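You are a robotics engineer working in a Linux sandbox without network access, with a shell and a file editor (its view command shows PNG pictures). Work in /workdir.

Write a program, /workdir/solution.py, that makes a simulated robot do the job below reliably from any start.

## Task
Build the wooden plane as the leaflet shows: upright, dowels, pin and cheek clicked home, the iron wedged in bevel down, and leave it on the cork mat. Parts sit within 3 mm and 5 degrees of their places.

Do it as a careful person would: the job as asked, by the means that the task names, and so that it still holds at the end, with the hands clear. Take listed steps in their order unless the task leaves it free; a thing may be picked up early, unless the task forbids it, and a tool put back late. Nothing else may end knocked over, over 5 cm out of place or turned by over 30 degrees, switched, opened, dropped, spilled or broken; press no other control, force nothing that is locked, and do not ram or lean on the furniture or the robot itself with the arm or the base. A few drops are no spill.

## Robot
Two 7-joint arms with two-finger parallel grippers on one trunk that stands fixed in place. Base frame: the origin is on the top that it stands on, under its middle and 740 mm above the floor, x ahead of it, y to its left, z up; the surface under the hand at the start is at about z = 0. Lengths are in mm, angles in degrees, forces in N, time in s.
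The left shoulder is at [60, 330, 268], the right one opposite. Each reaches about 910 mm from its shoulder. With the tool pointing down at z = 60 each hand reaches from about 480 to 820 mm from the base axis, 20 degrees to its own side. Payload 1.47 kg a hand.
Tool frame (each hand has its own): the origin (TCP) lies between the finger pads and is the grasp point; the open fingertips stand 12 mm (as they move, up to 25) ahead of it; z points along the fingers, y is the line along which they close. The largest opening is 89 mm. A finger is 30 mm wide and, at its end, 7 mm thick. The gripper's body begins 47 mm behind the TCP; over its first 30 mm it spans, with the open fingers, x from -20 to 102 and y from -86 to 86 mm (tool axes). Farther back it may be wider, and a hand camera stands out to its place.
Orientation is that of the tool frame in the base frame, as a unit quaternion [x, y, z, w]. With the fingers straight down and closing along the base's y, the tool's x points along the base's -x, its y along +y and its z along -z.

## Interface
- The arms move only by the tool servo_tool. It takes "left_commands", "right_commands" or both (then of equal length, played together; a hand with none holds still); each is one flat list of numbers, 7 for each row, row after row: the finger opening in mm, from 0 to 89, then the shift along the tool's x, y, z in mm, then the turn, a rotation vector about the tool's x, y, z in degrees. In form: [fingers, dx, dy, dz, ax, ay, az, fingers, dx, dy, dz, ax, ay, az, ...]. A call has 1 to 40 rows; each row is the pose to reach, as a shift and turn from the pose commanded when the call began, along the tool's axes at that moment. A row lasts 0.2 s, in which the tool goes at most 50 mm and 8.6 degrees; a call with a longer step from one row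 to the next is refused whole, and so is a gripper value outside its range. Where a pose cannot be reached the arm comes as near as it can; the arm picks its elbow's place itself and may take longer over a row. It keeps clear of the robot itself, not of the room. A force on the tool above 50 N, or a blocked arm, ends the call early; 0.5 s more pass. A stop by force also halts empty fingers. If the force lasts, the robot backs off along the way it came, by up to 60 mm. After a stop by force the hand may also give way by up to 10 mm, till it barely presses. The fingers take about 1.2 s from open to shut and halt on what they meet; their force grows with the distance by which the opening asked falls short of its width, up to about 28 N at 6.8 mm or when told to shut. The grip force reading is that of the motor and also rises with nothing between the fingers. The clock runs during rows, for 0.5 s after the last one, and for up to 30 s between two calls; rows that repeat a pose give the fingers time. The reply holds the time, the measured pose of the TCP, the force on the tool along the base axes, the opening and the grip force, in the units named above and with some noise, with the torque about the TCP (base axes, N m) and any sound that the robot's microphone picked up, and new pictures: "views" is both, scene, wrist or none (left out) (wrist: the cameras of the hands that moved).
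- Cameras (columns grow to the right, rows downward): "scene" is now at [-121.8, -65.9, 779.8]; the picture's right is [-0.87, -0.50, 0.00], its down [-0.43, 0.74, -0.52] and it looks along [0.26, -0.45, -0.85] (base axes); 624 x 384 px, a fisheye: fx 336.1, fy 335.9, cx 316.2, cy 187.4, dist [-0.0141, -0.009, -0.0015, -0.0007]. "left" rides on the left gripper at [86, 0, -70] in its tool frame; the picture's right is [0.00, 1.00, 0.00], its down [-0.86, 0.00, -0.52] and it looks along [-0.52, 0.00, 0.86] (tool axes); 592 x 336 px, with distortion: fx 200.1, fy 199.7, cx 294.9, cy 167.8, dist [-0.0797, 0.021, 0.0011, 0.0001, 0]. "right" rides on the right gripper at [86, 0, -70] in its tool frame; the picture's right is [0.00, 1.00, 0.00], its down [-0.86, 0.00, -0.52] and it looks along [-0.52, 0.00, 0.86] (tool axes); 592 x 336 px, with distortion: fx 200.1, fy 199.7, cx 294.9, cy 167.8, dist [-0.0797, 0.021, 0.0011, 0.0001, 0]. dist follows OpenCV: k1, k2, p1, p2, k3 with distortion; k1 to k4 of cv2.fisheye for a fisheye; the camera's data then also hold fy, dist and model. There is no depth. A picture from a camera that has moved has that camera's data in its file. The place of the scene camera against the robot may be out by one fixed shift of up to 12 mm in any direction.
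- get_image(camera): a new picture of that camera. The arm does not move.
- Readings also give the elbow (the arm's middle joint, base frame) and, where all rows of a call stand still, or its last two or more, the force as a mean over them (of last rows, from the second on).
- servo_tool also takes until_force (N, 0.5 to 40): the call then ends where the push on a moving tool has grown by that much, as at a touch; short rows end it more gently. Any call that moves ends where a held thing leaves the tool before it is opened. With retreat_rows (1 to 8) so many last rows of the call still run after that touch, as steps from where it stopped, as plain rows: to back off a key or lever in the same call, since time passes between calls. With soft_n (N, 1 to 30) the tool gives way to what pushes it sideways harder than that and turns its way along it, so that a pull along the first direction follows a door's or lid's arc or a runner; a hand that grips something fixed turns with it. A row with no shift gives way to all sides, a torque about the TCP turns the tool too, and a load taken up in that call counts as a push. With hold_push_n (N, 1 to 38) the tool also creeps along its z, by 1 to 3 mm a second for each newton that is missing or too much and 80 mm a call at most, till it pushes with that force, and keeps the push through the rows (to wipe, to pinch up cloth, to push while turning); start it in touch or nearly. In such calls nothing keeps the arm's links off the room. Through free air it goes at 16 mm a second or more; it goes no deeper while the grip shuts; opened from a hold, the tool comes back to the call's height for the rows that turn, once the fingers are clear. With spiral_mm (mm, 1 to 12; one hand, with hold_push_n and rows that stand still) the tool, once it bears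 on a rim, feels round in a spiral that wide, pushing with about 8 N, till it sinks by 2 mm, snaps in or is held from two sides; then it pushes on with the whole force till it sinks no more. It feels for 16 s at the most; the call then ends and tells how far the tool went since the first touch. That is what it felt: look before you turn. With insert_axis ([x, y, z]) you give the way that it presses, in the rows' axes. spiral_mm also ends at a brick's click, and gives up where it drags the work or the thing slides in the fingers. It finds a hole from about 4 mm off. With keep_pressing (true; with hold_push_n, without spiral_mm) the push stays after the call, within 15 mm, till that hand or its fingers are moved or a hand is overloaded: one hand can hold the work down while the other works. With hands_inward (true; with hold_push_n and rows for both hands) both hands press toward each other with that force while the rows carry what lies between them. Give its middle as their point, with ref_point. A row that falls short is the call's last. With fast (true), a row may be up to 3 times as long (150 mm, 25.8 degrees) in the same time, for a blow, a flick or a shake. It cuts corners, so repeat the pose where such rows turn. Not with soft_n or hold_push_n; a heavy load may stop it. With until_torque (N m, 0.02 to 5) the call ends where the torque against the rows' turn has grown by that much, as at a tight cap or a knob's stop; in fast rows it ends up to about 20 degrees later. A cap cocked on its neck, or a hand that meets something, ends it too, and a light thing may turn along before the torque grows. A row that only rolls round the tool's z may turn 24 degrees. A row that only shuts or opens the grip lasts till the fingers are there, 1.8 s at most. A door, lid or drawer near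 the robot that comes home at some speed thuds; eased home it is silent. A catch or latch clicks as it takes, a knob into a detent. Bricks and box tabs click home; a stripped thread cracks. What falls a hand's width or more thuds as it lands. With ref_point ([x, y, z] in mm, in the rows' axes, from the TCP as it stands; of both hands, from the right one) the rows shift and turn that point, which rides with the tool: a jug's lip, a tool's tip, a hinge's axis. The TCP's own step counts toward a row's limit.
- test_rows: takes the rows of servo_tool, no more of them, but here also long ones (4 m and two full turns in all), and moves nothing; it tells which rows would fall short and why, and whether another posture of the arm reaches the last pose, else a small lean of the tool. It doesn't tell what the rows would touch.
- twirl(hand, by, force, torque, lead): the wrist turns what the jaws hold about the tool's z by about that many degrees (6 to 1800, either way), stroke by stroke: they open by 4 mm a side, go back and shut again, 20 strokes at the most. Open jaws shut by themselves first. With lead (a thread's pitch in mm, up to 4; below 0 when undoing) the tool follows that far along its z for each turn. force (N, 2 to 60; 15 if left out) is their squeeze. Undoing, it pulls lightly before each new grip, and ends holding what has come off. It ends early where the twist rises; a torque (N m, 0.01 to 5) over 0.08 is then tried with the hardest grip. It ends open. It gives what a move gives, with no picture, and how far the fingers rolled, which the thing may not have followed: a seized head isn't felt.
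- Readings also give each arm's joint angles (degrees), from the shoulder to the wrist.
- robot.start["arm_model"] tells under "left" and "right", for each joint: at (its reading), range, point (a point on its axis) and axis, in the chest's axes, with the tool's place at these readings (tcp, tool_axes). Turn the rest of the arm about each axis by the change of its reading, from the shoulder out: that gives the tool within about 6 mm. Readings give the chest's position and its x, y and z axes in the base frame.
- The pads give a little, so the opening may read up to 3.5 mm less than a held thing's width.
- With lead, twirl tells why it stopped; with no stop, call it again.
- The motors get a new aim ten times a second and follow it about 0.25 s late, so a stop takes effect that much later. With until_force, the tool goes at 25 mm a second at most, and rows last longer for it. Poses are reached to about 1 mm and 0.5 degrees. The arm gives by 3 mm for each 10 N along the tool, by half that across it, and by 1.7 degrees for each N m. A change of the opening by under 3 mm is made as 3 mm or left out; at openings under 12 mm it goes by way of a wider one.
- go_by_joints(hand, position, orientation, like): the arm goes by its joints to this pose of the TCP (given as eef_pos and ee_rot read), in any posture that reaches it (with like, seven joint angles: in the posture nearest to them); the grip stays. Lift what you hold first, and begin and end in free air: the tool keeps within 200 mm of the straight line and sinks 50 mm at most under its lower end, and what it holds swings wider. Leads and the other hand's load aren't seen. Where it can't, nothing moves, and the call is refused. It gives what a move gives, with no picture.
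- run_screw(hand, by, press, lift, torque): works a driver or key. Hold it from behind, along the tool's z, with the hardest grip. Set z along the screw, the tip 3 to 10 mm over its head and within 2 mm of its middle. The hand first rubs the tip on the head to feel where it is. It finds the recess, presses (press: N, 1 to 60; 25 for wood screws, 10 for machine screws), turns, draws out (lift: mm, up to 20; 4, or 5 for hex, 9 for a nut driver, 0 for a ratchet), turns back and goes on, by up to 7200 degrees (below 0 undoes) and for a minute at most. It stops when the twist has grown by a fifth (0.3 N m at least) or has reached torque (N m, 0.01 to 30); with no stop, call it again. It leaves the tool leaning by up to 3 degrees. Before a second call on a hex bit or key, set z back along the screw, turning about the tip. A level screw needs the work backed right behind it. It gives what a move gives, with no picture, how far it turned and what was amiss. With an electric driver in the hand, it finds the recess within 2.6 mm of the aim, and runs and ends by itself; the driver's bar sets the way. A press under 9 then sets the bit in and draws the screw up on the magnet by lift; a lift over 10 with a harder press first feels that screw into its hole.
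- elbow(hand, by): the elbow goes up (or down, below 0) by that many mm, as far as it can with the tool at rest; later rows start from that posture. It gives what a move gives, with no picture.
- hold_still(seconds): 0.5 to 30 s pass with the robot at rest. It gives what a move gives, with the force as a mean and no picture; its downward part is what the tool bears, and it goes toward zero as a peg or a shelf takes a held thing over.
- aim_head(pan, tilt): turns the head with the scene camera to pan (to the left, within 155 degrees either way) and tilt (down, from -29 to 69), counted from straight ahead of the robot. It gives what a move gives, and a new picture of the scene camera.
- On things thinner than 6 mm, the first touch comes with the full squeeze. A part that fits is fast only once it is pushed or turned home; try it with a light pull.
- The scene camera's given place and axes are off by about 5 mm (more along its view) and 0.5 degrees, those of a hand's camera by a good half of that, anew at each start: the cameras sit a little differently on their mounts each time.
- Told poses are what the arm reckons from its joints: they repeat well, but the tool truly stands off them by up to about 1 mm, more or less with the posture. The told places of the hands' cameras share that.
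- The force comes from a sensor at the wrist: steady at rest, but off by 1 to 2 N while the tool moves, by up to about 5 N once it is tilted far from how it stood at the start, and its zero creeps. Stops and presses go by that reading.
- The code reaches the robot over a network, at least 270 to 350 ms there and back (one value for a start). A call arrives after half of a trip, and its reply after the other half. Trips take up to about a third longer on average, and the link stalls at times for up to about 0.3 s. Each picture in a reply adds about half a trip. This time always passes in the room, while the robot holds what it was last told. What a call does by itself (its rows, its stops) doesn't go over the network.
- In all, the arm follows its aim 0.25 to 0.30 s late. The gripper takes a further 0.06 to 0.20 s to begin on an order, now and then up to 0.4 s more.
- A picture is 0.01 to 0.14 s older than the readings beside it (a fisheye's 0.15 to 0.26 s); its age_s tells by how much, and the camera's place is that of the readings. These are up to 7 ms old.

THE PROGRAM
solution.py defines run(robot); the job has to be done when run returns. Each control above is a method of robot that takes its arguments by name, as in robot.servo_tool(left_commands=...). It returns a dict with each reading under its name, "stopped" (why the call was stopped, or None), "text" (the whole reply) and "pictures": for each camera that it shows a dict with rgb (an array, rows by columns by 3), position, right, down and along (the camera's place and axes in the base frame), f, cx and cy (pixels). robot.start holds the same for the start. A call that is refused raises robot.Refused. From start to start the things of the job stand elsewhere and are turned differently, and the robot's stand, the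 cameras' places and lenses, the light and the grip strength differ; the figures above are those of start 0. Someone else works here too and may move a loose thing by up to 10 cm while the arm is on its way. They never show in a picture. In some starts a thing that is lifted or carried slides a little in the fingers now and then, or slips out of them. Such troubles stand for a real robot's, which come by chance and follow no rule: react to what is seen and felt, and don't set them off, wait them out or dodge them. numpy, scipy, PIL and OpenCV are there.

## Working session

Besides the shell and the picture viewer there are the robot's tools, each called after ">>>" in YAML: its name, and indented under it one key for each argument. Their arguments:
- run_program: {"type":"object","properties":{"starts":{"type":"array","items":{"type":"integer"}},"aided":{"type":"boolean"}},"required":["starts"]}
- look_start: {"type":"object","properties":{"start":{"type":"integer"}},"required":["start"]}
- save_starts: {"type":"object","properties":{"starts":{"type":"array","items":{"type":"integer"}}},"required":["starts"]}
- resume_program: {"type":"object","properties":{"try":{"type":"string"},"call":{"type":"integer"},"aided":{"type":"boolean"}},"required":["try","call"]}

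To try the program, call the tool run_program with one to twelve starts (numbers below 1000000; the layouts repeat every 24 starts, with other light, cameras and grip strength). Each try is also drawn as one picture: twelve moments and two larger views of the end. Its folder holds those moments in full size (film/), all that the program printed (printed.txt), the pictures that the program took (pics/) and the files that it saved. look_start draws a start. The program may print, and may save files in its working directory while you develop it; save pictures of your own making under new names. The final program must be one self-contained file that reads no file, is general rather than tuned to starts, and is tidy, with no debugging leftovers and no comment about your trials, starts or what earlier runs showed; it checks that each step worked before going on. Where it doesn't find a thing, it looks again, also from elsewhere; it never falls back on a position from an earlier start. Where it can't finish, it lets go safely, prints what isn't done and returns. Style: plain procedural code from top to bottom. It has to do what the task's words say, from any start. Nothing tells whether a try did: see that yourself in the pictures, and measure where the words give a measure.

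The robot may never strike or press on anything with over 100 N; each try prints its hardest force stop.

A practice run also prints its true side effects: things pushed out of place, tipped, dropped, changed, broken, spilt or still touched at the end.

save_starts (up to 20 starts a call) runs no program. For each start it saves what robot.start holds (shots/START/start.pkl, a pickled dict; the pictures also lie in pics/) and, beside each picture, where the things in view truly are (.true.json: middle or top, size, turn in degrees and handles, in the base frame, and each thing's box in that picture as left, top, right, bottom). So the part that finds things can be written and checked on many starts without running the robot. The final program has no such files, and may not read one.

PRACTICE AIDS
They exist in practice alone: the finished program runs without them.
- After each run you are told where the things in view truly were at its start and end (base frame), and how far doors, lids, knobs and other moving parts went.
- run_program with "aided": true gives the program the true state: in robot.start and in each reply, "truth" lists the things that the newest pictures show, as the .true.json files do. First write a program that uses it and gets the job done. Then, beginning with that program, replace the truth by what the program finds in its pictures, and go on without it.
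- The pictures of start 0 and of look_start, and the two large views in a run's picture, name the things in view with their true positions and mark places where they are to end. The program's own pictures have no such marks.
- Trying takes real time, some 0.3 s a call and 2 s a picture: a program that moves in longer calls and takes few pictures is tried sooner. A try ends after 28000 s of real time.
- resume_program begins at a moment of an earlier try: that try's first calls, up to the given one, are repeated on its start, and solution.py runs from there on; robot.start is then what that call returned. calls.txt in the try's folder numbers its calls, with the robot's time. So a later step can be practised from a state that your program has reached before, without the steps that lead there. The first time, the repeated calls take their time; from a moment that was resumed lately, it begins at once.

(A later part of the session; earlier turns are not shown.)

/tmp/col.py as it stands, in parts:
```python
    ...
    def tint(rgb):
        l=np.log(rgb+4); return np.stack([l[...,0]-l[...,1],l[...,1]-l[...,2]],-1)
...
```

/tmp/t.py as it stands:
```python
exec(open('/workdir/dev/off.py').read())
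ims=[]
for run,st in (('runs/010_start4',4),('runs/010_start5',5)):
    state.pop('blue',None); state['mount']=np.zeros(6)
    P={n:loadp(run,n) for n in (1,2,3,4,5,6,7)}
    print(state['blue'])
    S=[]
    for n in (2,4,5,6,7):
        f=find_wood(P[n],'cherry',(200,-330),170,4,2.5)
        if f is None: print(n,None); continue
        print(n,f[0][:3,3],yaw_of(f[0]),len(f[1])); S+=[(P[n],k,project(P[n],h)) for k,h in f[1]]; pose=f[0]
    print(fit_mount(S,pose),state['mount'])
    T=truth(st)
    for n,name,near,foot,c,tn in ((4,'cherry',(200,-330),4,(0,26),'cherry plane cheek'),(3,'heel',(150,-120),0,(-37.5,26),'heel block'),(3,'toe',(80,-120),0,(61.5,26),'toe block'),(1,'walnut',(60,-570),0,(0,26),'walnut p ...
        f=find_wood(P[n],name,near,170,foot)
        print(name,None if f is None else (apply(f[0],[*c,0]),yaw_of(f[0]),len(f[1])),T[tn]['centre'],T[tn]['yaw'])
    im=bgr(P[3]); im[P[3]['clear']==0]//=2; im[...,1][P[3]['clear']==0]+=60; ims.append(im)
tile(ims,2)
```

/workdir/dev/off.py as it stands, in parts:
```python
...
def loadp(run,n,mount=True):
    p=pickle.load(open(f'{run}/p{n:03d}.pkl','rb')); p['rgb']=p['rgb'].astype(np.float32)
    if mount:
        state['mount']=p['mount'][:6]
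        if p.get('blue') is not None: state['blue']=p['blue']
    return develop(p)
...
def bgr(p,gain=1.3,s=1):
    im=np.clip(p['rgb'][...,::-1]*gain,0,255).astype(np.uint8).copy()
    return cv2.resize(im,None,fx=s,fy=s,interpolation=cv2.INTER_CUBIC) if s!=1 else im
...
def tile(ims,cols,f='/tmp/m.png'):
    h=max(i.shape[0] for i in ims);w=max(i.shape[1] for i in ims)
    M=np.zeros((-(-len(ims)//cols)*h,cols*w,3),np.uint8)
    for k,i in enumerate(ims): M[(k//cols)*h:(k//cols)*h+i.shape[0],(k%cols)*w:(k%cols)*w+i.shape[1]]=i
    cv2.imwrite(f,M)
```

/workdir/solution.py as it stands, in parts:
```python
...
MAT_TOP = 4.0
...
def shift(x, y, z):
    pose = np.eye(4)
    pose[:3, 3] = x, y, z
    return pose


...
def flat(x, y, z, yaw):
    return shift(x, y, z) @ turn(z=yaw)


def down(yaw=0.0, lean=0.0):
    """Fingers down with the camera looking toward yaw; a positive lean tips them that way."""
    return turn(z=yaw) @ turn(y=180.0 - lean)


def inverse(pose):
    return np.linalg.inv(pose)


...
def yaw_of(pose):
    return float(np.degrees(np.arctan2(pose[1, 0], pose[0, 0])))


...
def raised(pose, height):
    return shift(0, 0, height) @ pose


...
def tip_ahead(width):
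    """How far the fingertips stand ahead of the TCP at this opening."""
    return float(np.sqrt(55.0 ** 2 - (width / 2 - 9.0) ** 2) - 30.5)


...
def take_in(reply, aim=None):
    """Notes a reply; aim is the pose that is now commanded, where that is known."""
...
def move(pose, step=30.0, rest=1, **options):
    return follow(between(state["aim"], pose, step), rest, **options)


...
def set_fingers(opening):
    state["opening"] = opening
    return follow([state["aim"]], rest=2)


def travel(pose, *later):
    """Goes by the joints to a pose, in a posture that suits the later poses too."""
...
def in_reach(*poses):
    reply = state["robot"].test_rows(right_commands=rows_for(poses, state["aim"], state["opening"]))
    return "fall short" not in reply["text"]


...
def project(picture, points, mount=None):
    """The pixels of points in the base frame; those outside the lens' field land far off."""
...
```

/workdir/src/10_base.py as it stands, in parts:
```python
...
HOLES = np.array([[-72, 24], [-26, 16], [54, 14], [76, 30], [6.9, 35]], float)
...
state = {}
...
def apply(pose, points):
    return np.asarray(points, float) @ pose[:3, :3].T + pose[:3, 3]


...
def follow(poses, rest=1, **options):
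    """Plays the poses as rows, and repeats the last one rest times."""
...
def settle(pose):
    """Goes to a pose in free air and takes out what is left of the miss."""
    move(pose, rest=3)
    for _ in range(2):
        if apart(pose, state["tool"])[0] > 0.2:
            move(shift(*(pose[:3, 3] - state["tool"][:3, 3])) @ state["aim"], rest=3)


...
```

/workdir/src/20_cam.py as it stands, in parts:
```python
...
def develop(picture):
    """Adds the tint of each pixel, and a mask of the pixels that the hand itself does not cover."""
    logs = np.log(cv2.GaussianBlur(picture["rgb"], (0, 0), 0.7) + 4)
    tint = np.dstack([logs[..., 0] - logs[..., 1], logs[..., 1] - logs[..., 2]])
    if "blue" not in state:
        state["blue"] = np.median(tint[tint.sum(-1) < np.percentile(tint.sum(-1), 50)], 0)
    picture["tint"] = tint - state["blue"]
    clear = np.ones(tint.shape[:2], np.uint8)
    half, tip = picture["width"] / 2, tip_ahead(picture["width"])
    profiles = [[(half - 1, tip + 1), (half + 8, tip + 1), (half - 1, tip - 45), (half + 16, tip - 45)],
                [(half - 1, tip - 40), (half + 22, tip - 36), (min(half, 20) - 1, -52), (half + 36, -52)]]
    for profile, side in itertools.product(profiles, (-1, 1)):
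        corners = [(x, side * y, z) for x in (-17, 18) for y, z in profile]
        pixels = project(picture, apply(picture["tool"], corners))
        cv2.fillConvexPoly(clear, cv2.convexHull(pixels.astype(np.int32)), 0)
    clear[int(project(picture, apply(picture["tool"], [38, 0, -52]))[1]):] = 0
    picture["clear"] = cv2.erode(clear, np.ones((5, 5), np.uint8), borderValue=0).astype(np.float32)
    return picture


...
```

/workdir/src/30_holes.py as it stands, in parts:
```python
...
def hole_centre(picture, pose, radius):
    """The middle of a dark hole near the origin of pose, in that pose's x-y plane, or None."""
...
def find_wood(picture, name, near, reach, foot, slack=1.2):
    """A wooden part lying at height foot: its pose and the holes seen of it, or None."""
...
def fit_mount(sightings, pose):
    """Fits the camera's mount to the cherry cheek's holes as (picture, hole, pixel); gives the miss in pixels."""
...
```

View /tmp/m.png

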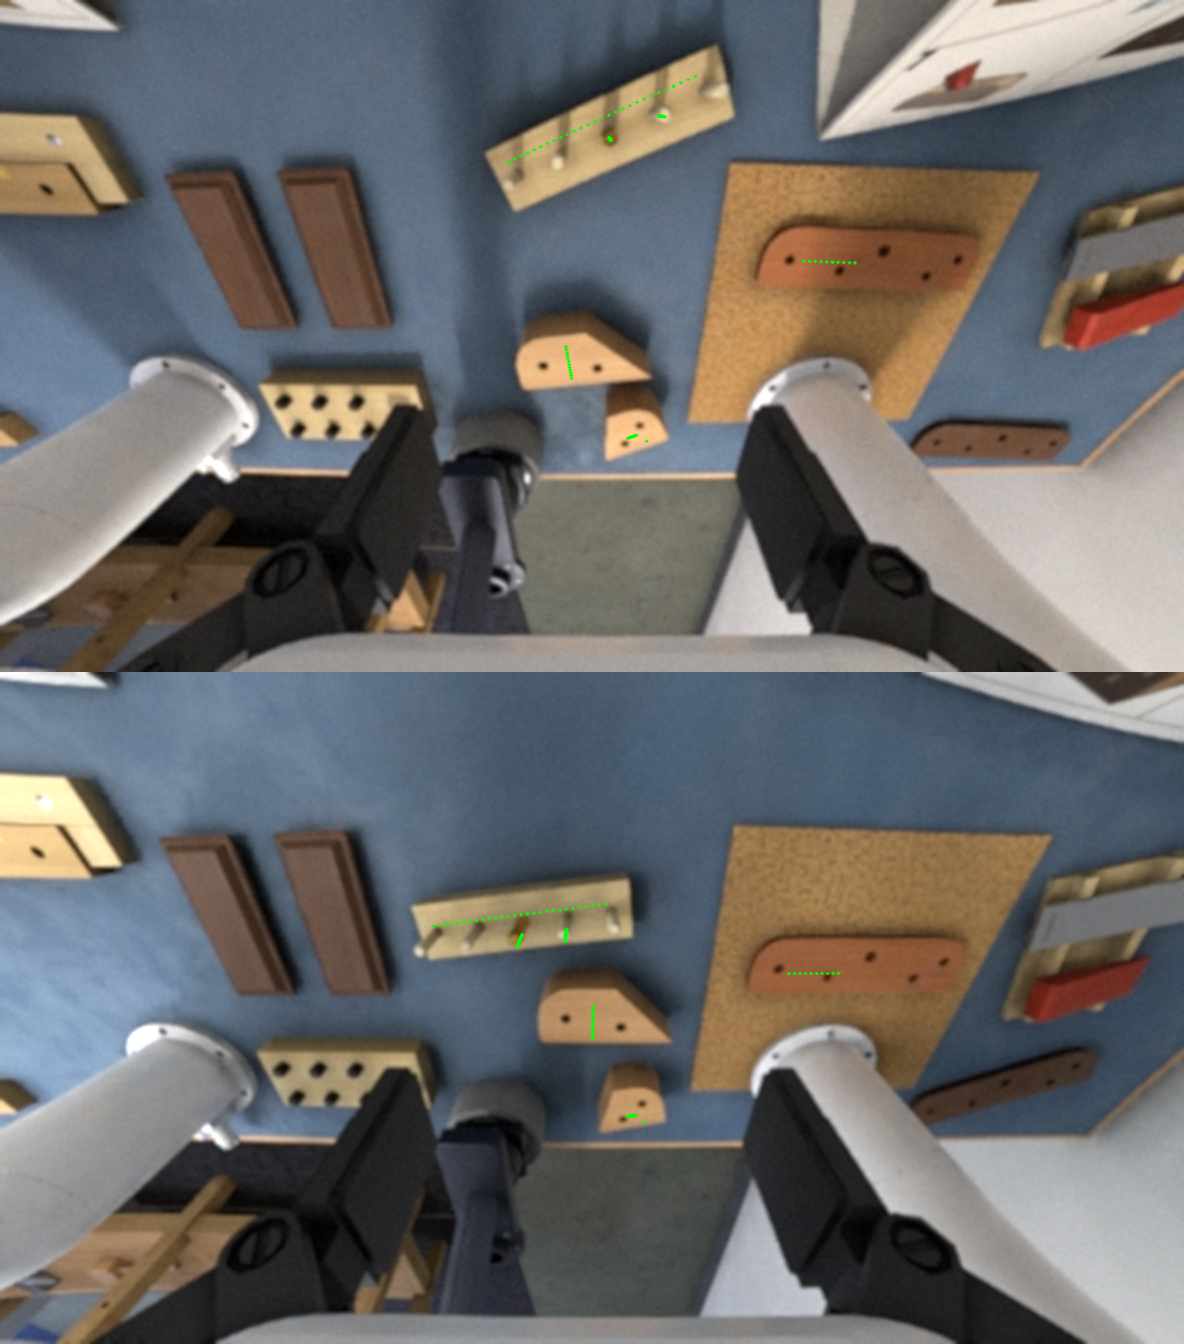

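```bash
cd /workdir && python - <<'E'
s=open('src/20_cam.py').read()
s=s.replace('''        state["blue"] = np.median(tint[tint.sum(-1) < np.percentile(tint.sum(-1), 50)], 0)
''','''        bluest = np.median(tint[tint.sum(-1) < np.percentile(tint.sum(-1), 15)], 0)
        state["blue"] = np.median(tint[np.linalg.norm(tint - bluest, axis=-1) < 0.1], 0)
''')
open('src/20_cam.py','w').write(s)
E
python /tmp/t.py
```

```text
[-0.14 -0.14]
2 [ 199.39 -334.95    4.  ] -91.30729200277749 5
4 [ 196.47 -333.87    4.  ] -91.1976862578285 5
5 [ 196.48 -333.47    4.  ] -91.15638377880569 3
6 [ 197.54 -336.5     4.  ] -91.2470626878115 5
7 [ 197.65 -337.9     4.  ] -91.37221083696757 5
0.15884549004876258 [ 1.26 -0.    0.65 -0.34 -0.33  0.55]
cherry (array([ 222.98, -335.33,    4.  ]), -91.92465079607142, 5) [223.0, -336.0, 9.0] -91.0
heel (array([141.44, -92.53,   0.  ]), -83.91302016498149, 2) [142.0, -94.0, 20.0] -83.0
toe None [56.0, -136.0, 20.0] -64.0
walnut None [0.0, -573.0, 5.0] -94.0
[-0.18 -0.16]
2 [ 166.88 -332.5     4.  ] -89.13458305680541 5
4 [ 157.97 -325.91    4.  ] -88.82206065188946 5
5 [ 159.5  -323.31    4.  ] -88.71342145503654 4
6 [ 157.98 -338.85    4.  ] -89.19073735216826 5
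7 None
0.14325779348547302 [ 0.52  3.62  6.2  -0.41 -0.19  0.23]
cherry (array([ 185.47, -331.41,    4.  ]), -89.31956566575698, 5) [186.0, -332.0, 9.0] -89.0
heel (array([ 150.18, -113.06,    0.  ]), -91.11274382597826, 2) [151.0, -114.0, 20.0] -91.0
toe (array([  43.23, -134.69,    0.  ]), -75.25269551103301, 2) [45.0, -136.0, 20.0] -76.0
walnut (array([  34.24, -550.96,    0.  ]), -66.13352335945099, 4) [35.0, -552.0, 5.0] -66.0
```

View /tmp/m.png

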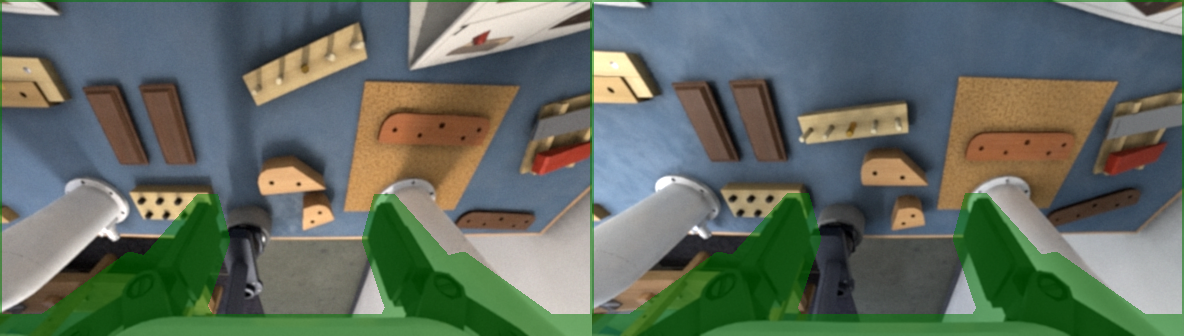

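```bash
cd /workdir && cat > dev/hook.py <<'E'


# ---- development only
import pickle as _pk, os as _os, builtins as _bi
np.set_printoptions(precision=2,suppress=True,linewidth=200)
def log(*a):
    with open('log.txt','a') as f: _bi.print(*a,file=f)
_look=look
def look():
    import sys
    p=_look()
    state['n']=state.get('n',0)+1
    q={k:v for k,v in p.items() if k not in('tint','clear')}; q['blue']=state['blue']; q['rgb']=p['rgb'].astype(np.uint8); q['mount']=state['mount'].copy(); q['truth']=state.get('truth')
    f=sys._getframe(1); q['tag']=f.f_code.co_name+'<'+f.f_back.f_code.co_name
    q['known']={k:v for k,v in state.get('at',{}).items()}
    _pk.dump(q,open('p%03d.pkl'%state['n'],'wb'))
    p['n']=state['n']
    log('   look',state['n'],q['tag'])
    return p
class _Spy:
    def __init__(s,r): s._r=r; s.start=r.start; s.Refused=r.Refused; s.k=0
    def __getattr__(s,name):
        fn=getattr(s._r,name)
        def call(**kw):
            import sys
            f=sys._getframe(1); names=[]
            while f and len(names)<5 and f.f_code.co_name!='run':
                if f.f_code.co_name not in('follow','<genexpr>','<listcomp>'): names.append(f.f_code.co_name)
                f=f.f_back
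            s.k+=1
            try: r=fn(**kw)
            except Exception as e:
                log(s.k,name,'REFUSED',e); raise
            if r.get('truth'): state['truth']=r['truth']
            if 'right_eef_pos' in r:
                extra={k:v for k,v in r.items() if not k.startswith(('left_','right_','chest','head')) and k not in('text','time','stopped','truth','pictures')}
                log(s.k,'<'.join(names[:3]),{k:v for k,v in kw.items() if k not in('right_commands','left_commands','position','orientation','like','hand')} or '','t%.0f'%r['time'],r['right_eef_pos'],'F',r['right_wrist_force'],'w',r['right_width'],'q',' '.join('%d'%v for v in r['right_joint angles']),r['stopped'] or '',extra or '')
            elif name=='test_rows': log(s.k,'test',r['text'][:200].replace('\n',' '))
            return r
        return call
_begin=begin
def begin(robot):
    _begin(_Spy(robot))
def dump(tag):
    d={k:v for k,v in state.items() if k not in('robot','reply','truth')}
    _pk.dump(d,open('state_%s.pkl'%tag,'wb')); log('== dump',tag,'after call',state['robot'].k)
def restore(robot,blob):
    import base64
    state.update(_pk.loads(base64.b64decode(blob))); state['robot']=_Spy(robot); state['n']=100
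    aim=state['aim']; take_in(robot.start,aim)
def true(name):
    return [t for t in (state.get('truth') or []) if t['name']==name]
E
cat > dev/build.sh <<'E'
#!/bin/bash
# build.sh main.py [state.pkl]
cd /workdir
cat src/*.py dev/hook.py > solution.py
if [ -n "$2" ]; then echo "BLOB='$(base64 -w0 $2)'" >> solution.py; fi
if [ -n "$1" ]; then cat $1 >> solution.py; fi
python -c "import ast;ast.parse(open('/workdir/solution.py').read())"
E
chmod +x dev/build.sh
cat > /tmp/main.py <<'E'

SITE=flat(232,-330,MAT_TOP,-90)
def view(x,y,z,yaw,lean=0):
    T=shift(x,y,z)@down(yaw,lean)
    if z<200: travel(raised(T,200-z),T)
    else: travel(T)
    move(T,rest=2); p=look()
    if z<200: move(raised(T,200-z))
    return p
def grip(part,x,height,back,lean,width=52):
    T=part@shift(x,26,height)@down(180*back,lean)
    low=tip_ahead(width)*np.cos(np.radians(lean))+15*abs(np.sin(np.radians(lean)))
    return raised(T,low)
def run(robot):
    begin(robot)
    P=[view(270,-330,250,180),view(265,-350,110,-90),view(265,-260,200,-90,25),view(265,-310,110,90),view(265,-400,200,90,25)]
    S=[]
    for p in P:
        f=find_wood(p,'cherry',(200,-330),170,4,2.5)
        if f: S+=[(p,k,project(p,h)) for k,h in f[1]]; pose=f[0]
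    log(fit_mount(S,pose),state['mount'])
    C=find_wood(P[3],'cherry',(200,-330),170,4)[0]
    log('cherry',C[:3,3],yaw_of(C))
    done=False
    for lean in (0,-15,-25,-35):
        for x,back in ((55,0),(-50,1)):
            G=grip(C,x,1.5,back,lean); H=SITE@inverse(C)@G
            try: travel(raised(G,150),G,H)
            except Exception as e: log(lean,x,e); continue
            if in_reach(raised(G,60),G,H): done=True; break
        if done: break
    set_fingers(66)
    move(raised(G,30)); move(G,until_force=8,rest=2)
    set_fingers(44); look()
    move(raised(G,5),step=5); move(raised(H,5),step=10); look(); move(H,step=5,until_force=6,rest=2)
    set_fingers(66); move(raised(H,150))
    set_fingers(89)
    p=view(258,-335,110,-90)
    C=find_wood(p,'cherry',(258,-330),140,4)[0]; log('cherry',C[:3,3],yaw_of(C))
    state['at']={'cherry':C}
    view(250,-100,250,180)
    dump('a')
    print('.'*2400)
E
dev/build.sh /tmp/main.py
```

```text
(no output)
```

>>> run_program:
  starts: [2]
  aided: true

```text
start 2: the program ran to its end; ended at 87 s after 44 calls; force stops 0; side effects: none; picture: runs/011_start2/film.png
truly, at the start (base frame, mm): cork mat top [165.0, -330.0, 4.0], turned -90.0 degrees; cherry plane cheek middle [210.0, -329.0, 9.0], turned -94.0 degrees; heel block middle [191.0, -115.0, 20.0], turned -82.0 degrees; toe block middle [53.0, -147.0, 20.0], turned -92.0 degrees; thick plane iron middle [255.0, -586.0, 18.0], turned -90.0 degrees; plane wedge middle [185.0, -586.0, 21.0], turned -90.0 degrees; plane dowel middle [288.0, -26.0, 36.0], turned -97.0 degrees; plane dowel middle [284.0, -59.0, 36.0], turned -97.0 degrees; plane dowel middle [275.0, -127.0, 36.0], turned -97.0 degrees; plane dowel middle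 [270.0, -160.0, 36.0], turned -97.0 degrees; brass cross pin middle [279.0, -93.0, 36.0], turned -97.0 degrees; walnut plane cheek middle [73.0, -600.0, 5.0], turned -80.0 degrees; ribbed rest middle [220.0, -586.0, 8.0], turned -90.0 degrees; dowel block middle [279.0, -93.0, 12.0], turned -97.0 degrees; wooden plane leaflet middle [508.0, -321.0, 133.0], turned -94.0 degrees; raised panel middle [225.0, 108.0, 9.0], turned -90.0 degrees
truly, at the end (base frame, mm): cork mat top [165.0, -330.0, 4.0], turned -90.0 degrees; cherry plane cheek middle [259.0, -329.0, 9.0], turned -90.0 degrees; heel block middle [191.0, -115.0, 20.0], turned -82.0 degrees; toe block middle [53.0, -147.0, 20.0], turned -92.0 degrees; thick plane iron middle [255.0, -586.0, 18.0], turned -90.0 degrees; plane wedge middle [185.0, -586.0, 21.0], turned -90.0 degrees; plane dowel middle [288.0, -26.0, 36.0], turned -97.0 degrees; plane dowel middle [284.0, -59.0, 36.0], turned -97.0 degrees; plane dowel middle [275.0, -127.0, 36.0], turned -97.0 degrees; plane dowel middle [270.0, -160.0, 36.0], turned -97.0 degrees; brass cross pin middle [279.0, -93.0, 36.0], turned -97.0 degrees; walnut plane cheek middle [73.0, -600.0, 5.0], turned -80.0 degrees; dowel block middle [279.0, -93.0, 12.0], turned -97.0 degrees; raised panel middle [225.0, 108.0, 9.0], turned -90.0 degrees; turned door knob middle [65.0, 86.0, 32.0], turned -90.0 degrees; door peg middle [84.0, 126.0, 24.0], turned -90.0 degrees
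................................................................................................................................................................................................................................................................................................................................................................................................................................................................................................................................................................................................................................................................................................................................................................................................................................................................................................................................................................................................................................................................................................................................................................................................................................................................................................................................................................................................................................................................................................................................................................................................................................................................................................................................................................................................................................................................................................................................................................................................................................................................................................................................................................................................................................................................................................................................................................................................................................................................................................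
```

```bash
cd /workdir && cut -c1-260 runs/011_start2/log.txt; tail -3 runs/011_start2/calls.txt | cut -c1-200; cat > dev/pm.py <<'E'
# pm.py run scale cols n...
exec(open('/workdir/dev/off.py').read())
run=sys.argv[1]; s=float(sys.argv[2]); cols=int(sys.argv[3]); ims=[]
for n in sys.argv[4:]:
    p=loadp(run,int(n)); im=bgr(p,s=s); cv2.putText(im,n+' '+str(p.get('tag')),(4,14),0,0.45,(0,255,255),1); ims.append(im)
tile(ims,cols)
E
python dev/pm.py runs/011_start2 1 2 6 7 8 9
```

```text
1 begin<begin  t3 [65.9, -623.3, 282.1] F [0.0, 0.1, 0.0] w 88.8 q -85 -36 -2 140 -1 76 92  {"left joints allow a turn about the tool's z of": [100.0, -360.0]}
2 move<begin<begin  t4 [65.9, -623.3, 300.5] F [0.1, 0.0, 0.1] w 88.8 q -85 -36 -2 137 -1 79 92  {"right joints allow a turn about the tool's z of": [130.0, -350.0]}
3 travel<view  t7 [270.4, -329.6, 250.0] F [0.2, -0.2, 0.0] w 88.8 q 0 -56 0 155 0 81 0  
4 move<view  t9 [270.4, -330.0, 250.1] F [0.2, -0.1, 0.1] w 88.8 q 0 -56 0 155 0 81 0  {"right joints allow a turn about the tool's z of": [180.0, -270.0]}
   look 1 view<run
6 travel<view  t12 [264.9, -350.1, 199.6] F [0.1, -0.1, 0.2] w 88.8 q -3 -57 -1 164 -1 73 -94  
7 move<view  t14 [264.5, -349.9, 109.9] F [0.0, 0.1, 0.3] w 88.8 q -3 -50 -2 176 -2 54 -93  {"right joints allow a turn about the tool's z of": [190.0, -130.0]}
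   look 2 view<run
9 move<view  t16 [264.7, -350.5, 200.3] F [0.2, -0.1, 0.1] w 88.8 q -3 -58 -1 164 -1 73 -94  {"right joints allow a turn about the tool's z of": [180.0, -150.0]}
10 travel<view  t19 [264.4, -259.7, 200.1] F [-0.1, 0.0, 0.1] w 88.8 q 38 -39 0 155 -18 80 -44  
11 move<view  t20 [264.4, -260.1, 200.0] F [-0.1, -0.2, 0.1] w 88.8 q 38 -39 0 155 -18 80 -45  {"right joints allow a turn about the tool's z of": [280.0, -210.0]}
   look 3 view<run
13 travel<view  t25 [265.1, -310.0, 200.1] F [0.0, -0.1, -0.1] w 88.8 q 3 -57 1 164 1 73 94  
14 move<view  t27 [264.8, -310.3, 109.6] F [-0.1, 0.0, 0.2] w 88.8 q 3 -50 2 176 2 54 93  {"right joints allow a turn about the tool's z of": [100.0, -320.0]}
   look 4 view<run
16 move<view  t29 [264.8, -309.8, 200.0] F [0.0, 0.0, 0.0] w 88.8 q 3 -57 1 164 1 73 94  {"right joints allow a turn about the tool's z of": [110.0, -340.0]}
17 travel<view  t31 [264.8, -400.3, 200.4] F [0.1, -0.2, 0.1] w 88.8 q -38 -39 0 155 19 80 44  
18 move<view  t33 [264.6, -399.9, 200.2] F [0.1, -0.1, 0.0] w 88.8 q -38 -39 0 155 18 80 44  {"right joints allow a turn about the tool's z of": [190.0, -300.0]}
   look 5 view<run
0.17078343751635805 [-2.24  3.72 -3.78 -0.29  0.15 -0.12]
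cherry [ 182.91 -327.24    4.  ] -93.50505698589679
20 travel  t39 [205.9, -384.0, 177.4] F [0.1, -0.2, 0.0] w 88.8 q -41 -78 17 172 17 85 -125  
21 test right hand would fall short: row 2 (row 2: joint 2, 4 at its end (1 is at the shoulder); short by 49.0 mm and 0.0 degrees; another posture of the arm reaches the last pose)
22 travel  t45 [212.1, -279.4, 177.5] F [0.1, -0.2, 0.2] w 88.8 q -5 -77 19 171 19 85 91  
23 test right hand would fall short: row 2 (row 2: joint 2, 4 at its end (1 is at the shoulder); short by 39.0 mm and 0.0 degrees; another posture of the arm reaches the last pose)
24 travel  t51 [205.2, -383.5, 180.2] F [0.3, 0.0, 0.0] w 88.8 q -58 -66 16 167 24 90 -142  
25 test every row is in reach
26 set_fingers  t53 [205.3, -383.6, 180.3] F [0.2, -0.1, 0.0] w 66.1 q -58 -66 16 167 24 90 -142  {"right joints allow a turn about the tool's z of": [20.0, -10.0]}
27 move  t57 [205.7, -383.6, 60.2] F [0.3, -0.2, 0.1] w 66.1 q 8 -90 -78 178 -63 87 -79  {"right joints allow a turn about the tool's z of": [260.0, -30.0]}
28 move {'until_force': 8} t59 [205.3, -383.7, 30.4] F [0.1, -0.1, 0.0] w 66.1 q 7 -84 -89 179 -74 82 -81  {"right joints allow a turn about the tool's z of": [140.0, -30.0]}
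29 set_fingers  t61 [205.4, -383.6, 30.5] F [0.2, -0.1, 0.4] w 52.1 q 7 -84 -89 179 -74 82 -81  {"right joints allow a turn about the tool's z of": [140.0, -30.0]}
   look 6 run<<module>
31 move  t63 [205.0, -383.5, 35.3] F [0.1, -0.3, -0.5] w 52.1 q 7 -86 -87 179 -72 83 -80  {"right joints allow a turn about the tool's z of": [260.0, -30.0]}
32 move  t65 [258.4, -384.7, 35.6] F [0.1, -0.2, -0.5] w 52.1 q 32 -84 -89 169 -74 79 -70  {"right joints allow a turn about the tool's z of": [310.0, -110.0]}
   look 7 run<<module>
34 move {'until_force': 6} t68 [258.3, -384.9, 30.7] F [0.0, -0.1, -0.4] w 52.1 q 32 -84 -90 169 -75 78 -70  {"right joints allow a turn about the tool's z of": [310.0, -100.0]}
35 set_fingers  t69 [258.4, -384.9, 30.6] F [0.1, -0.1, 0.1] w 65.5 q 32 -84 -90 169 -75 78 -70  {"right joints allow a turn about the tool's z of": [310.0, -100.0]}
36 move  t72 [257.6, -385.1, 180.6] F [0.0, -0.2, -0.1] w 65.5 q 38 -88 -54 159 -41 94 -65  {"right joints allow a turn about the tool's z of": [360.0, -130.0]}
37 set_fingers  t74 [257.6, -385.1, 180.5] F [0.0, -0.1, -0.1] w 88.5 q 39 -88 -54 159 -41 94 -65  {"right joints allow a turn about the tool's z of": [350.0, -130.0]}
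38 travel<view  t76 [257.8, -335.2, 200.0] F [0.1, -0.2, 0.3] w 88.5 q -1 -60 0 165 0 75 -91  
39 move<view  t78 [257.2, -334.7, 110.3] F [0.1, -0.2, 0.2] w 88.5 q -1 -54 0 178 0 56 -91  {"right joints allow a turn about the tool's z of": [160.0, -140.0]}
   look 8 view<run
41 move<view  t80 [258.2, -334.9, 200.1] F [0.1, -0.4, 0.1] w 88.5 q -1 -60 0 165 0 75 -91  {"right joints allow a turn about the tool's z of": [180.0, -160.0]}
cherry [ 231.99 -329.48    4.  ] -90.14196942673192
42 travel<view  t84 [250.4, -99.9, 250.2] F [0.1, -0.2, 0.1] w 88.5 q 48 -35 1 144 1 70 49  
43 move<view  t86 [250.5, -100.2, 250.1] F [0.1, -0.4, 0.1] w 88.5 q 48 -35 1 144 1 70 49  {"right joints allow a turn about the tool's z of": [170.0, -300.0]}
   look 9 view<run
== dump a after call 44
42 84.5 s go_by_joints
43 86.0 s servo_tool
44 86.3 s get_image
```

View /tmp/m.png

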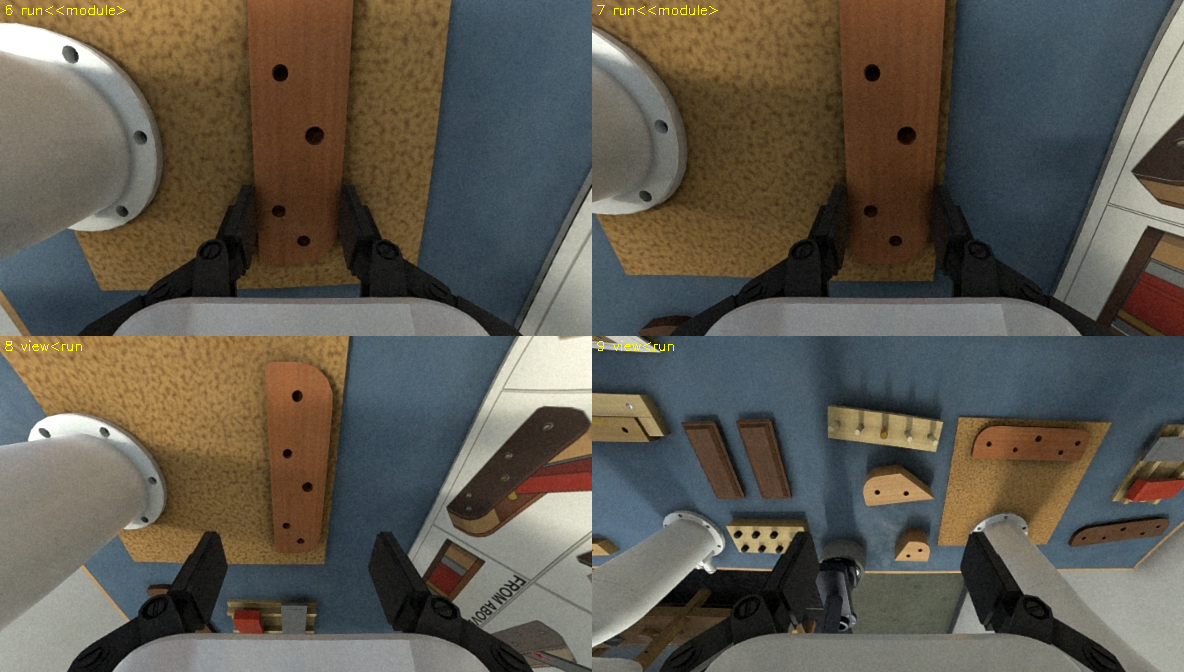

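```bash
cd /workdir && python - <<'E'
s=open('dev/hook.py').read()
s=s.replace("""'left_','right_','chest','head'))""","""'left','right','chest','head'))""")
s=s.replace("""r['stopped'] or '',extra or '')""","""r['stopped'] or '',extra or '')
                if 'hold_push_n' in kw or r['stopped']: log('      TEXT',' | '.join(l for l in r['text'].split('\\n') if not l.startswith(('left','right_','right j','chest','head','time','truth'))))""")
open('dev/hook.py','w').write(s)
E
cat > /tmp/main.py <<'E'

def run(robot):
    restore(robot,BLOB)
    C=state['at']['cherry']
    B=flat(279.3,-93,0,-97)
    for k,(bx,hole) in enumerate(((68,3),(34,2))):
        G=B@shift(bx,0,63-26+tip_ahead(8))@down(0)
        travel(raised(G,90),G); move(raised(G,90),rest=2); look()
        set_fingers(30); move(raised(G,35),rest=1); look(); move(G,until_force=8,rest=2)
        set_fingers(0); move(raised(G,50),step=10); move(state['aim'],rest=1); look()
        H=C@shift(*HOLES[hole],9+55-26+tip_ahead(8))@down(0)
        travel(raised(H,60),H); settle(raised(H,6)); look()
        move(raised(H,-9),step=2,until_force=5,rest=2); look()
        follow([state['aim']]*10,hold_push_n=20,spiral_mm=3); look()
        set_fingers(25); move(raised(H,60),rest=2); look()
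    dump('b')
E
dev/build.sh /tmp/main.py runs/011_start2/state_a.pkl
```

```text
(no output)
```

>>> resume_program:
  try: "011_start2"
  call: 44
  aided: true

```text
start 2: the program ran to its end; ended at 183 s after 46 calls; force stops 0; side effects: none; picture: runs/012_start2/film.png
truly, at the start (base frame, mm): cork mat top [165.0, -330.0, 4.0], turned -90.0 degrees; cherry plane cheek middle [210.0, -329.0, 9.0], turned -94.0 degrees; heel block middle [191.0, -115.0, 20.0], turned -82.0 degrees; toe block middle [53.0, -147.0, 20.0], turned -92.0 degrees; thick plane iron middle [255.0, -586.0, 18.0], turned -90.0 degrees; plane wedge middle [185.0, -586.0, 21.0], turned -90.0 degrees; plane dowel middle [288.0, -26.0, 36.0], turned -97.0 degrees; plane dowel middle [284.0, -59.0, 36.0], turned -97.0 degrees; plane dowel middle [275.0, -127.0, 36.0], turned -97.0 degrees; plane dowel middle [270.0, -160.0, 36.0], turned -97.0 degrees; brass cross pin middle [279.0, -93.0, 36.0], turned -97.0 degrees; walnut plane cheek middle [73.0, -600.0, 5.0], turned -80.0 degrees; ribbed rest middle [220.0, -586.0, 8.0], turned -90.0 degrees; dowel block middle [279.0, -93.0, 12.0], turned -97.0 degrees; wooden plane leaflet middle [508.0, -321.0, 133.0], turned -94.0 degrees; raised panel middle [225.0, 108.0, 9.0], turned -90.0 degrees
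truly, at the end (base frame, mm): cork mat top [165.0, -330.0, 4.0], turned -90.0 degrees; cherry plane cheek middle [257.0, -333.0, 9.0], turned -91.0 degrees; heel block middle [191.0, -115.0, 20.0], turned -82.0 degrees; toe block middle [53.0, -147.0, 20.0], turned -92.0 degrees; thick plane iron middle [255.0, -586.0, 18.0], turned -90.0 degrees; plane wedge middle [185.0, -586.0, 21.0], turned -90.0 degrees; plane dowel middle [245.0, -387.0, 35.0], turned -89.0 degrees; plane dowel middle [261.0, -409.0, 36.0], turned -114.0 degrees; walnut plane cheek middle [73.0, -600.0, 5.0], turned -80.0 degrees; ribbed rest middle [220.0, -586.0, 8.0], turned -90.0 degrees; wooden plane leaflet middle [508.0, -321.0, 133.0], turned -94.0 degrees; dowel block middle [279.0, -93.0, 12.0], turned -97.0 degrees; panelled door leaflet middle [479.0, 420.0, 133.0], turned -90.0 degrees; raised panel middle [225.0, 200.0, 9.0], turned -90.0 degrees; raised panel middle [225.0, 108.0, 9.0], turned -90.0 degrees
```

```bash
cd /workdir && cut -c1-420 runs/012_start2/log.txt; python dev/pm.py runs/012_start2 1 3 101 102 103 104 105 106 107 111 112 113 114
```

```text
1 travel  t90 [270.9, -160.9, 151.4] F [0.0, -0.2, 0.4] w 88.5 q 38 -35 0 161 0 54 -44  
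2 move  t91 [271.0, -160.6, 151.7] F [0.0, -0.1, 0.3] w 88.5 q 38 -35 0 161 0 54 -44  
   look 101 run<<module>
4 set_fingers  t94 [271.0, -160.6, 151.6] F [-0.1, -0.2, 0.4] w 30.5 q 38 -35 0 161 0 54 -44  
5 move  t95 [271.1, -160.7, 96.5] F [0.2, -0.3, 0.1] w 30.5 q 38 -27 0 166 0 40 -44  
   look 102 run<<module>
7 move {'until_force': 8} t99 [270.9, -160.6, 61.4] F [-0.1, -0.3, 0.2] w 30.5 q 38 -19 0 168 0 31 -44  
8 set_fingers  t101 [270.9, -160.6, 61.4] F [-0.2, -0.3, 0.2] w 8.1 q 38 -19 0 168 0 31 -44  
9 move  t103 [270.9, -160.2, 111.3] F [-0.1, -0.3, 0.0] w 8.1 q 38 -30 0 165 0 44 -44  
10 move  t104 [270.8, -160.3, 111.1] F [-0.1, -0.2, 0.1] w 8.1 q 38 -29 0 165 0 44 -44  
   look 103 run<<module>
12 travel  t108 [261.1, -405.8, 125.9] F [0.0, -0.1, 0.2] w 8.1 q -57 -60 40 170 37 67 -140  
13 move<settle  t110 [261.6, -405.5, 72.2] F [0.0, -0.2, 0.4] w 8.1 q -44 -43 34 176 32 45 -131  
14 move<settle  t112 [261.6, -405.6, 72.2] F [-0.1, -0.2, 0.3] w 8.1 q -44 -43 34 176 32 45 -131  
15 move<settle  t114 [261.6, -405.6, 72.2] F [0.0, -0.1, 0.3] w 8.1 q -44 -43 34 176 32 45 -131  
   look 104 run<<module>
17 move {'until_force': 5} t116 [261.7, -405.7, 64.4] F [-0.1, -0.3, 0.2] w 8.1 q -43 -40 33 177 32 42 -131 stopped in row 7 (right hand): the force on the tool changed by as much as was asked; the commanded pose now lies on the row's line, as far along as the tool got {'stopped in row 7 (right hand)': "the force on the tool changed by as much as was asked; the commanded pose now lies on the row's line, as far along 
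      TEXT stopped in row 7 (right hand): the force on the tool changed by as much as was asked; the commanded pose now lies on the row's line, as far along as the tool got
   look 105 run<<module>
19  {'hold_push_n': 20, 'spiral_mm': 3} t135 [261.0, -404.6, 60.0] F [-1.1, -4.2, 9.4] w 8.1 q -38 -38 27 178 26 38 -126  {'the right tool went since the first touch': [-1.6, 1.4, -1.3]}
      TEXT the right tool went since the first touch: [-1.6, 1.4, -1.3]
   look 106 run<<module>
21 set_fingers  t138 [261.1, -404.3, 60.5] F [-0.1, -0.4, 0.0] w 24.9 q -38 -38 27 178 26 38 -126  
22 move  t140 [259.4, -404.6, 122.3] F [-0.2, -0.4, 0.0] w 24.9 q -39 -51 21 173 20 58 -126  
   look 107 run<<module>
24 travel  t144 [275.5, -126.5, 151.4] F [-0.2, -0.4, 0.0] w 24.9 q 42 -29 0 157 0 51 -40  
25 move  t145 [275.7, -126.8, 151.3] F [-0.2, -0.4, 0.0] w 24.9 q 42 -29 0 157 0 51 -40  
   look 108 run<<module>
27 set_fingers  t147 [275.7, -126.8, 151.2] F [-0.2, -0.4, 0.0] w 29.7 q 42 -29 0 157 0 51 -40  
28 move  t149 [275.0, -126.8, 96.6] F [-0.1, -0.5, 0.2] w 29.7 q 42 -21 1 162 0 39 -40  
   look 109 run<<module>
30 move {'until_force': 8} t152 [275.4, -127.0, 61.0] F [-0.2, -0.5, 0.1] w 29.7 q 42 -13 1 163 0 30 -40  
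31 set_fingers  t154 [275.5, -126.9, 61.0] F [-0.2, -0.4, 0.0] w 8.1 q 42 -13 1 163 0 30 -40  
32 move  t157 [275.0, -127.0, 111.3] F [-0.2, -0.5, -0.1] w 8.1 q 42 -23 1 161 0 42 -40  
33 move  t158 [274.9, -127.1, 111.1] F [-0.4, -0.4, 0.0] w 8.1 q 42 -23 1 161 0 42 -40  
   look 110 run<<module>
35 travel  t162 [245.9, -383.3, 126.2] F [-0.2, -0.6, -0.1] w 8.1 q -53 -70 41 173 40 75 -139  
36 move<settle  t165 [245.6, -383.2, 72.1] F [-0.3, -0.5, 0.1] w 8.1 q 25 -69 -60 177 -59 70 -66  
37 move<settle  t167 [246.2, -383.6, 72.0] F [-0.2, -0.4, 0.1] w 8.1 q 25 -69 -60 177 -59 70 -66  
38 move<settle  t169 [246.3, -383.8, 73.0] F [-0.3, -0.5, 0.0] w 8.1 q 25 -69 -60 177 -59 70 -66  
   look 111 run<<module>
40 move {'until_force': 5} t171 [246.0, -383.6, 66.1] F [-0.1, -0.5, 0.5] w 8.1 q 25 -67 -62 177 -61 68 -66 stopped in row 6 (right hand): the force on the tool changed by as much as was asked; the commanded pose now lies on the row's line, as far along as the tool got {'stopped in row 6 (right hand)': "the force on the tool changed by as much as was asked; the commanded pose now lies on the row's line, as far along 
      TEXT stopped in row 6 (right hand): the force on the tool changed by as much as was asked; the commanded pose now lies on the row's line, as far along as the tool got
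   look 112 run<<module>
42  {'hold_push_n': 20, 'spiral_mm': 3} t178 [244.4, -387.1, 58.5] F [-0.8, 0.0, 1.7] w 8.1 q 25 -65 -63 177 -62 66 -66 stopped in row 11 (right hand): it sank and bears again, or is held from two sides; the commanded pose is now the measured one {'the right tool went since the first touch': [-1.7, -3.3, -7.5], 'heard': 'snap', 'stopped in row 11 (right hand)': 'it sank and bears again, or is held from two sides; the
      TEXT the right tool went since the first touch: [-1.7, -3.3, -7.5] | heard: snap | stopped in row 11 (right hand): it sank and bears again, or is held from two sides; the commanded pose is now the measured one
   look 113 run<<module>
44 set_fingers  t181 [244.6, -387.4, 58.4] F [-0.3, -0.4, 0.1] w 24.9 q 25 -64 -63 177 -62 66 -66  
45 move  t183 [245.9, -384.1, 125.6] F [-0.2, -0.4, -0.1] w 24.4 q 26 -76 -47 172 -46 80 -68  
   look 114 run<<module>
== dump b after call 46
```

View /tmp/m.png

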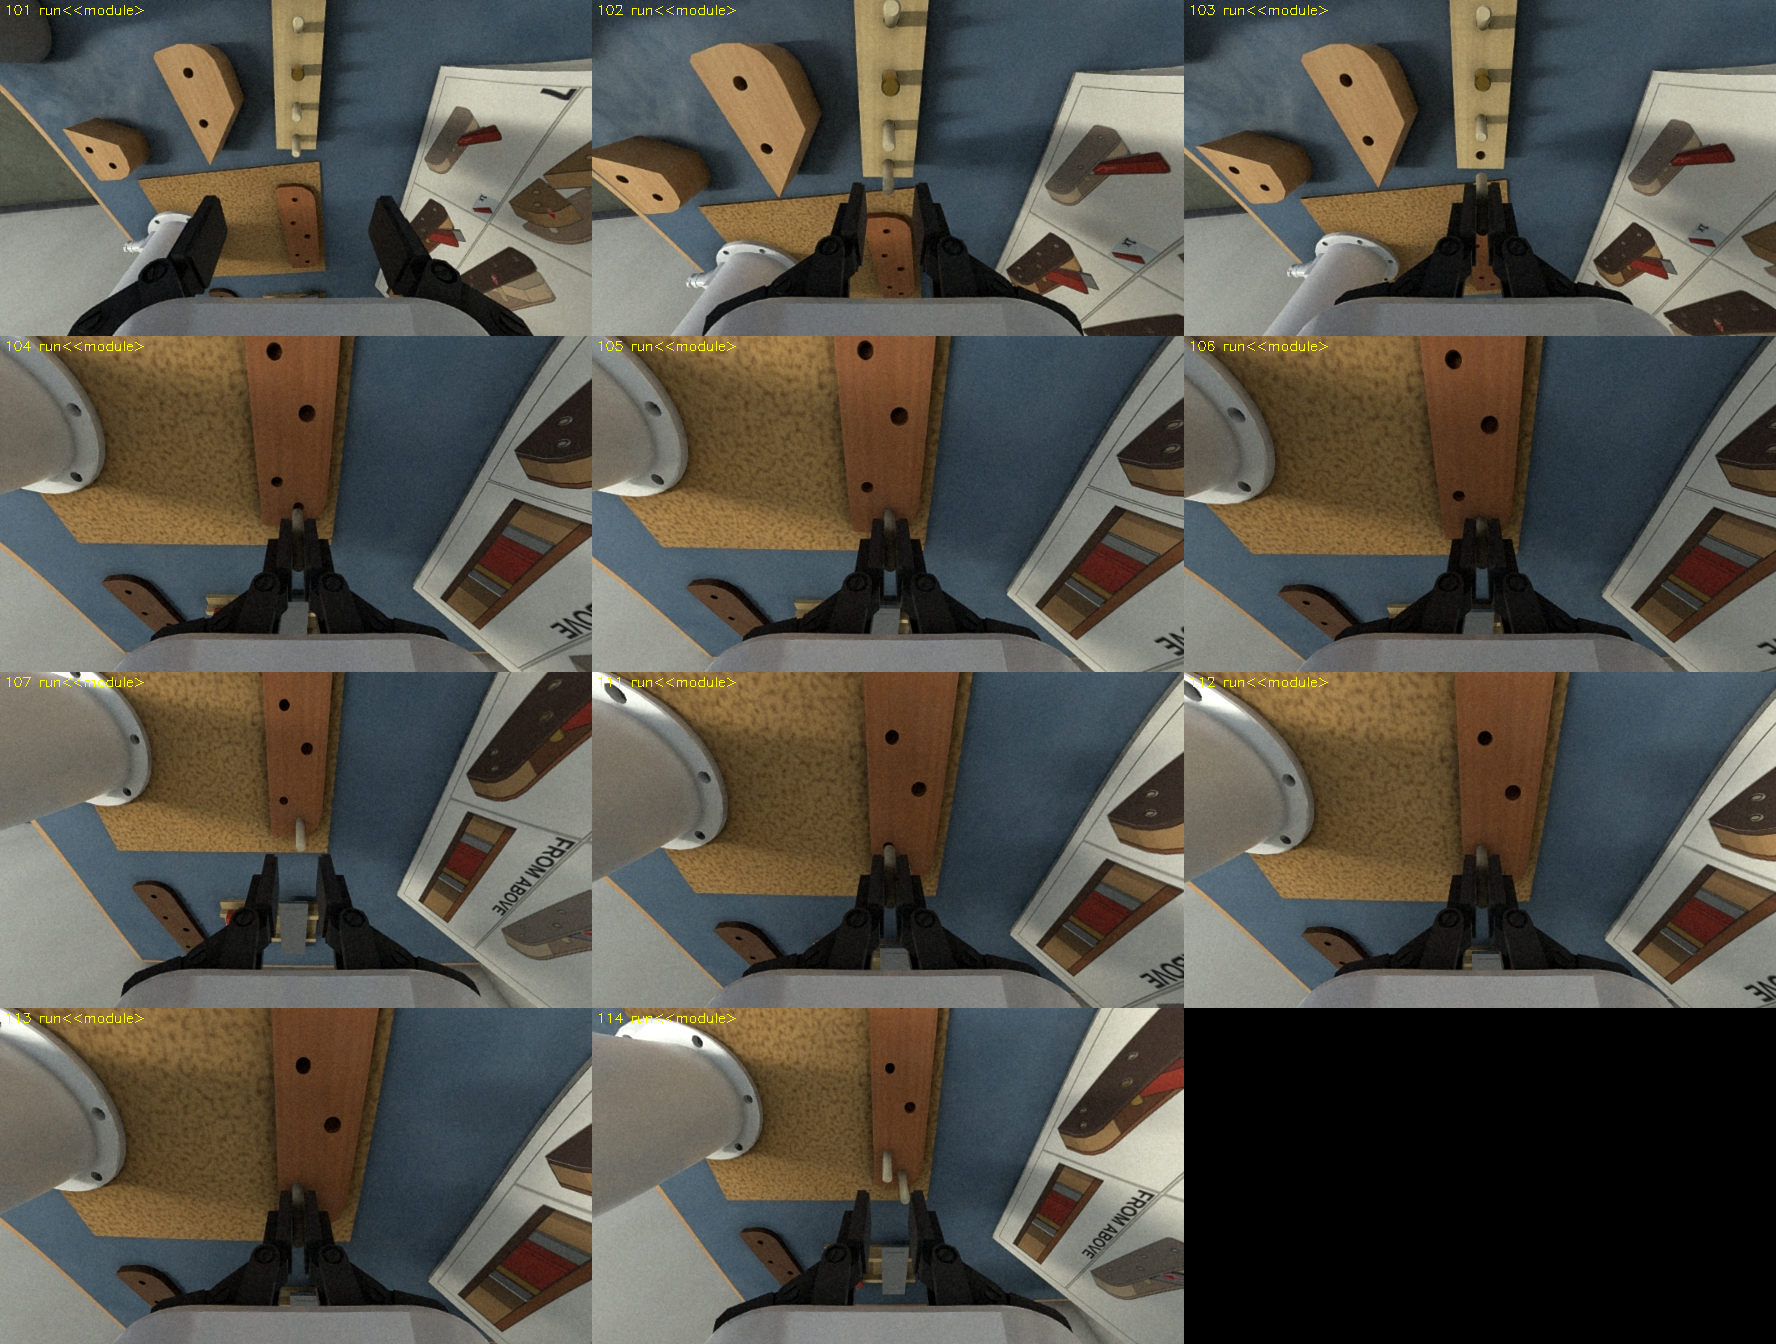

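```bash
cd /workdir && python - <<'E'
s=open('dev/hook.py').read()
s=s.replace("""if not k.startswith(('left','right','chest','head'))""","""if not k.startswith(('left','right','chest','head','stopped'))""")
s=s.replace("""r['stopped'] or '',extra or '')""","""(r['stopped'] or '').replace('(right hand)','')[:70],extra or '')""")
import re
s=re.sub(r"\n +if 'hold_push_n' in kw.*","",s)
open('dev/hook.py','w').write(s)
E
cat > /tmp/main.py <<'E'

def run(robot):
    restore(robot,BLOB)
    C=state['at']['cherry']
    B=flat(279.3,-93,0,-97)
    for k,(bx,hole,off) in enumerate(((68,3,0),(34,2,0.7),(-34,1,1.4),(-68,0,0),(0,4,0))):
        G=B@shift(bx,0,63-26+tip_ahead(8))@down(0)
        travel(raised(G,90),G); 
        set_fingers(30); move(raised(G,35),rest=1); move(G,until_force=8,rest=2)
        set_fingers(0); move(raised(G,50),step=10)
        H=C@shift(*HOLES[hole],9+55-26+tip_ahead(8))@down(0)
        travel(raised(H,60),H); move(raised(H,15),rest=3); p=look()
        h=hole_centre(p,C@shift(*HOLES[hole],9),4.5); log('hole',h,apply(C,[*HOLES[hole],9]))
        if h is not None: H[:2,3]=h[:2]
        H=H@shift(0,off,0)
        move(raised(H,4),step=5,rest=3); look()
        for F in (6,10,14,18,24,30):
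            r=follow([state['aim']]*6,hold_push_n=F)
            if r.get('heard'): break
        look()
        set_fingers(25); move(raised(H,60),rest=2); look()
    dump('b')
E
dev/build.sh /tmp/main.py runs/011_start2/state_a.pkl
```

```text
(no output)
```

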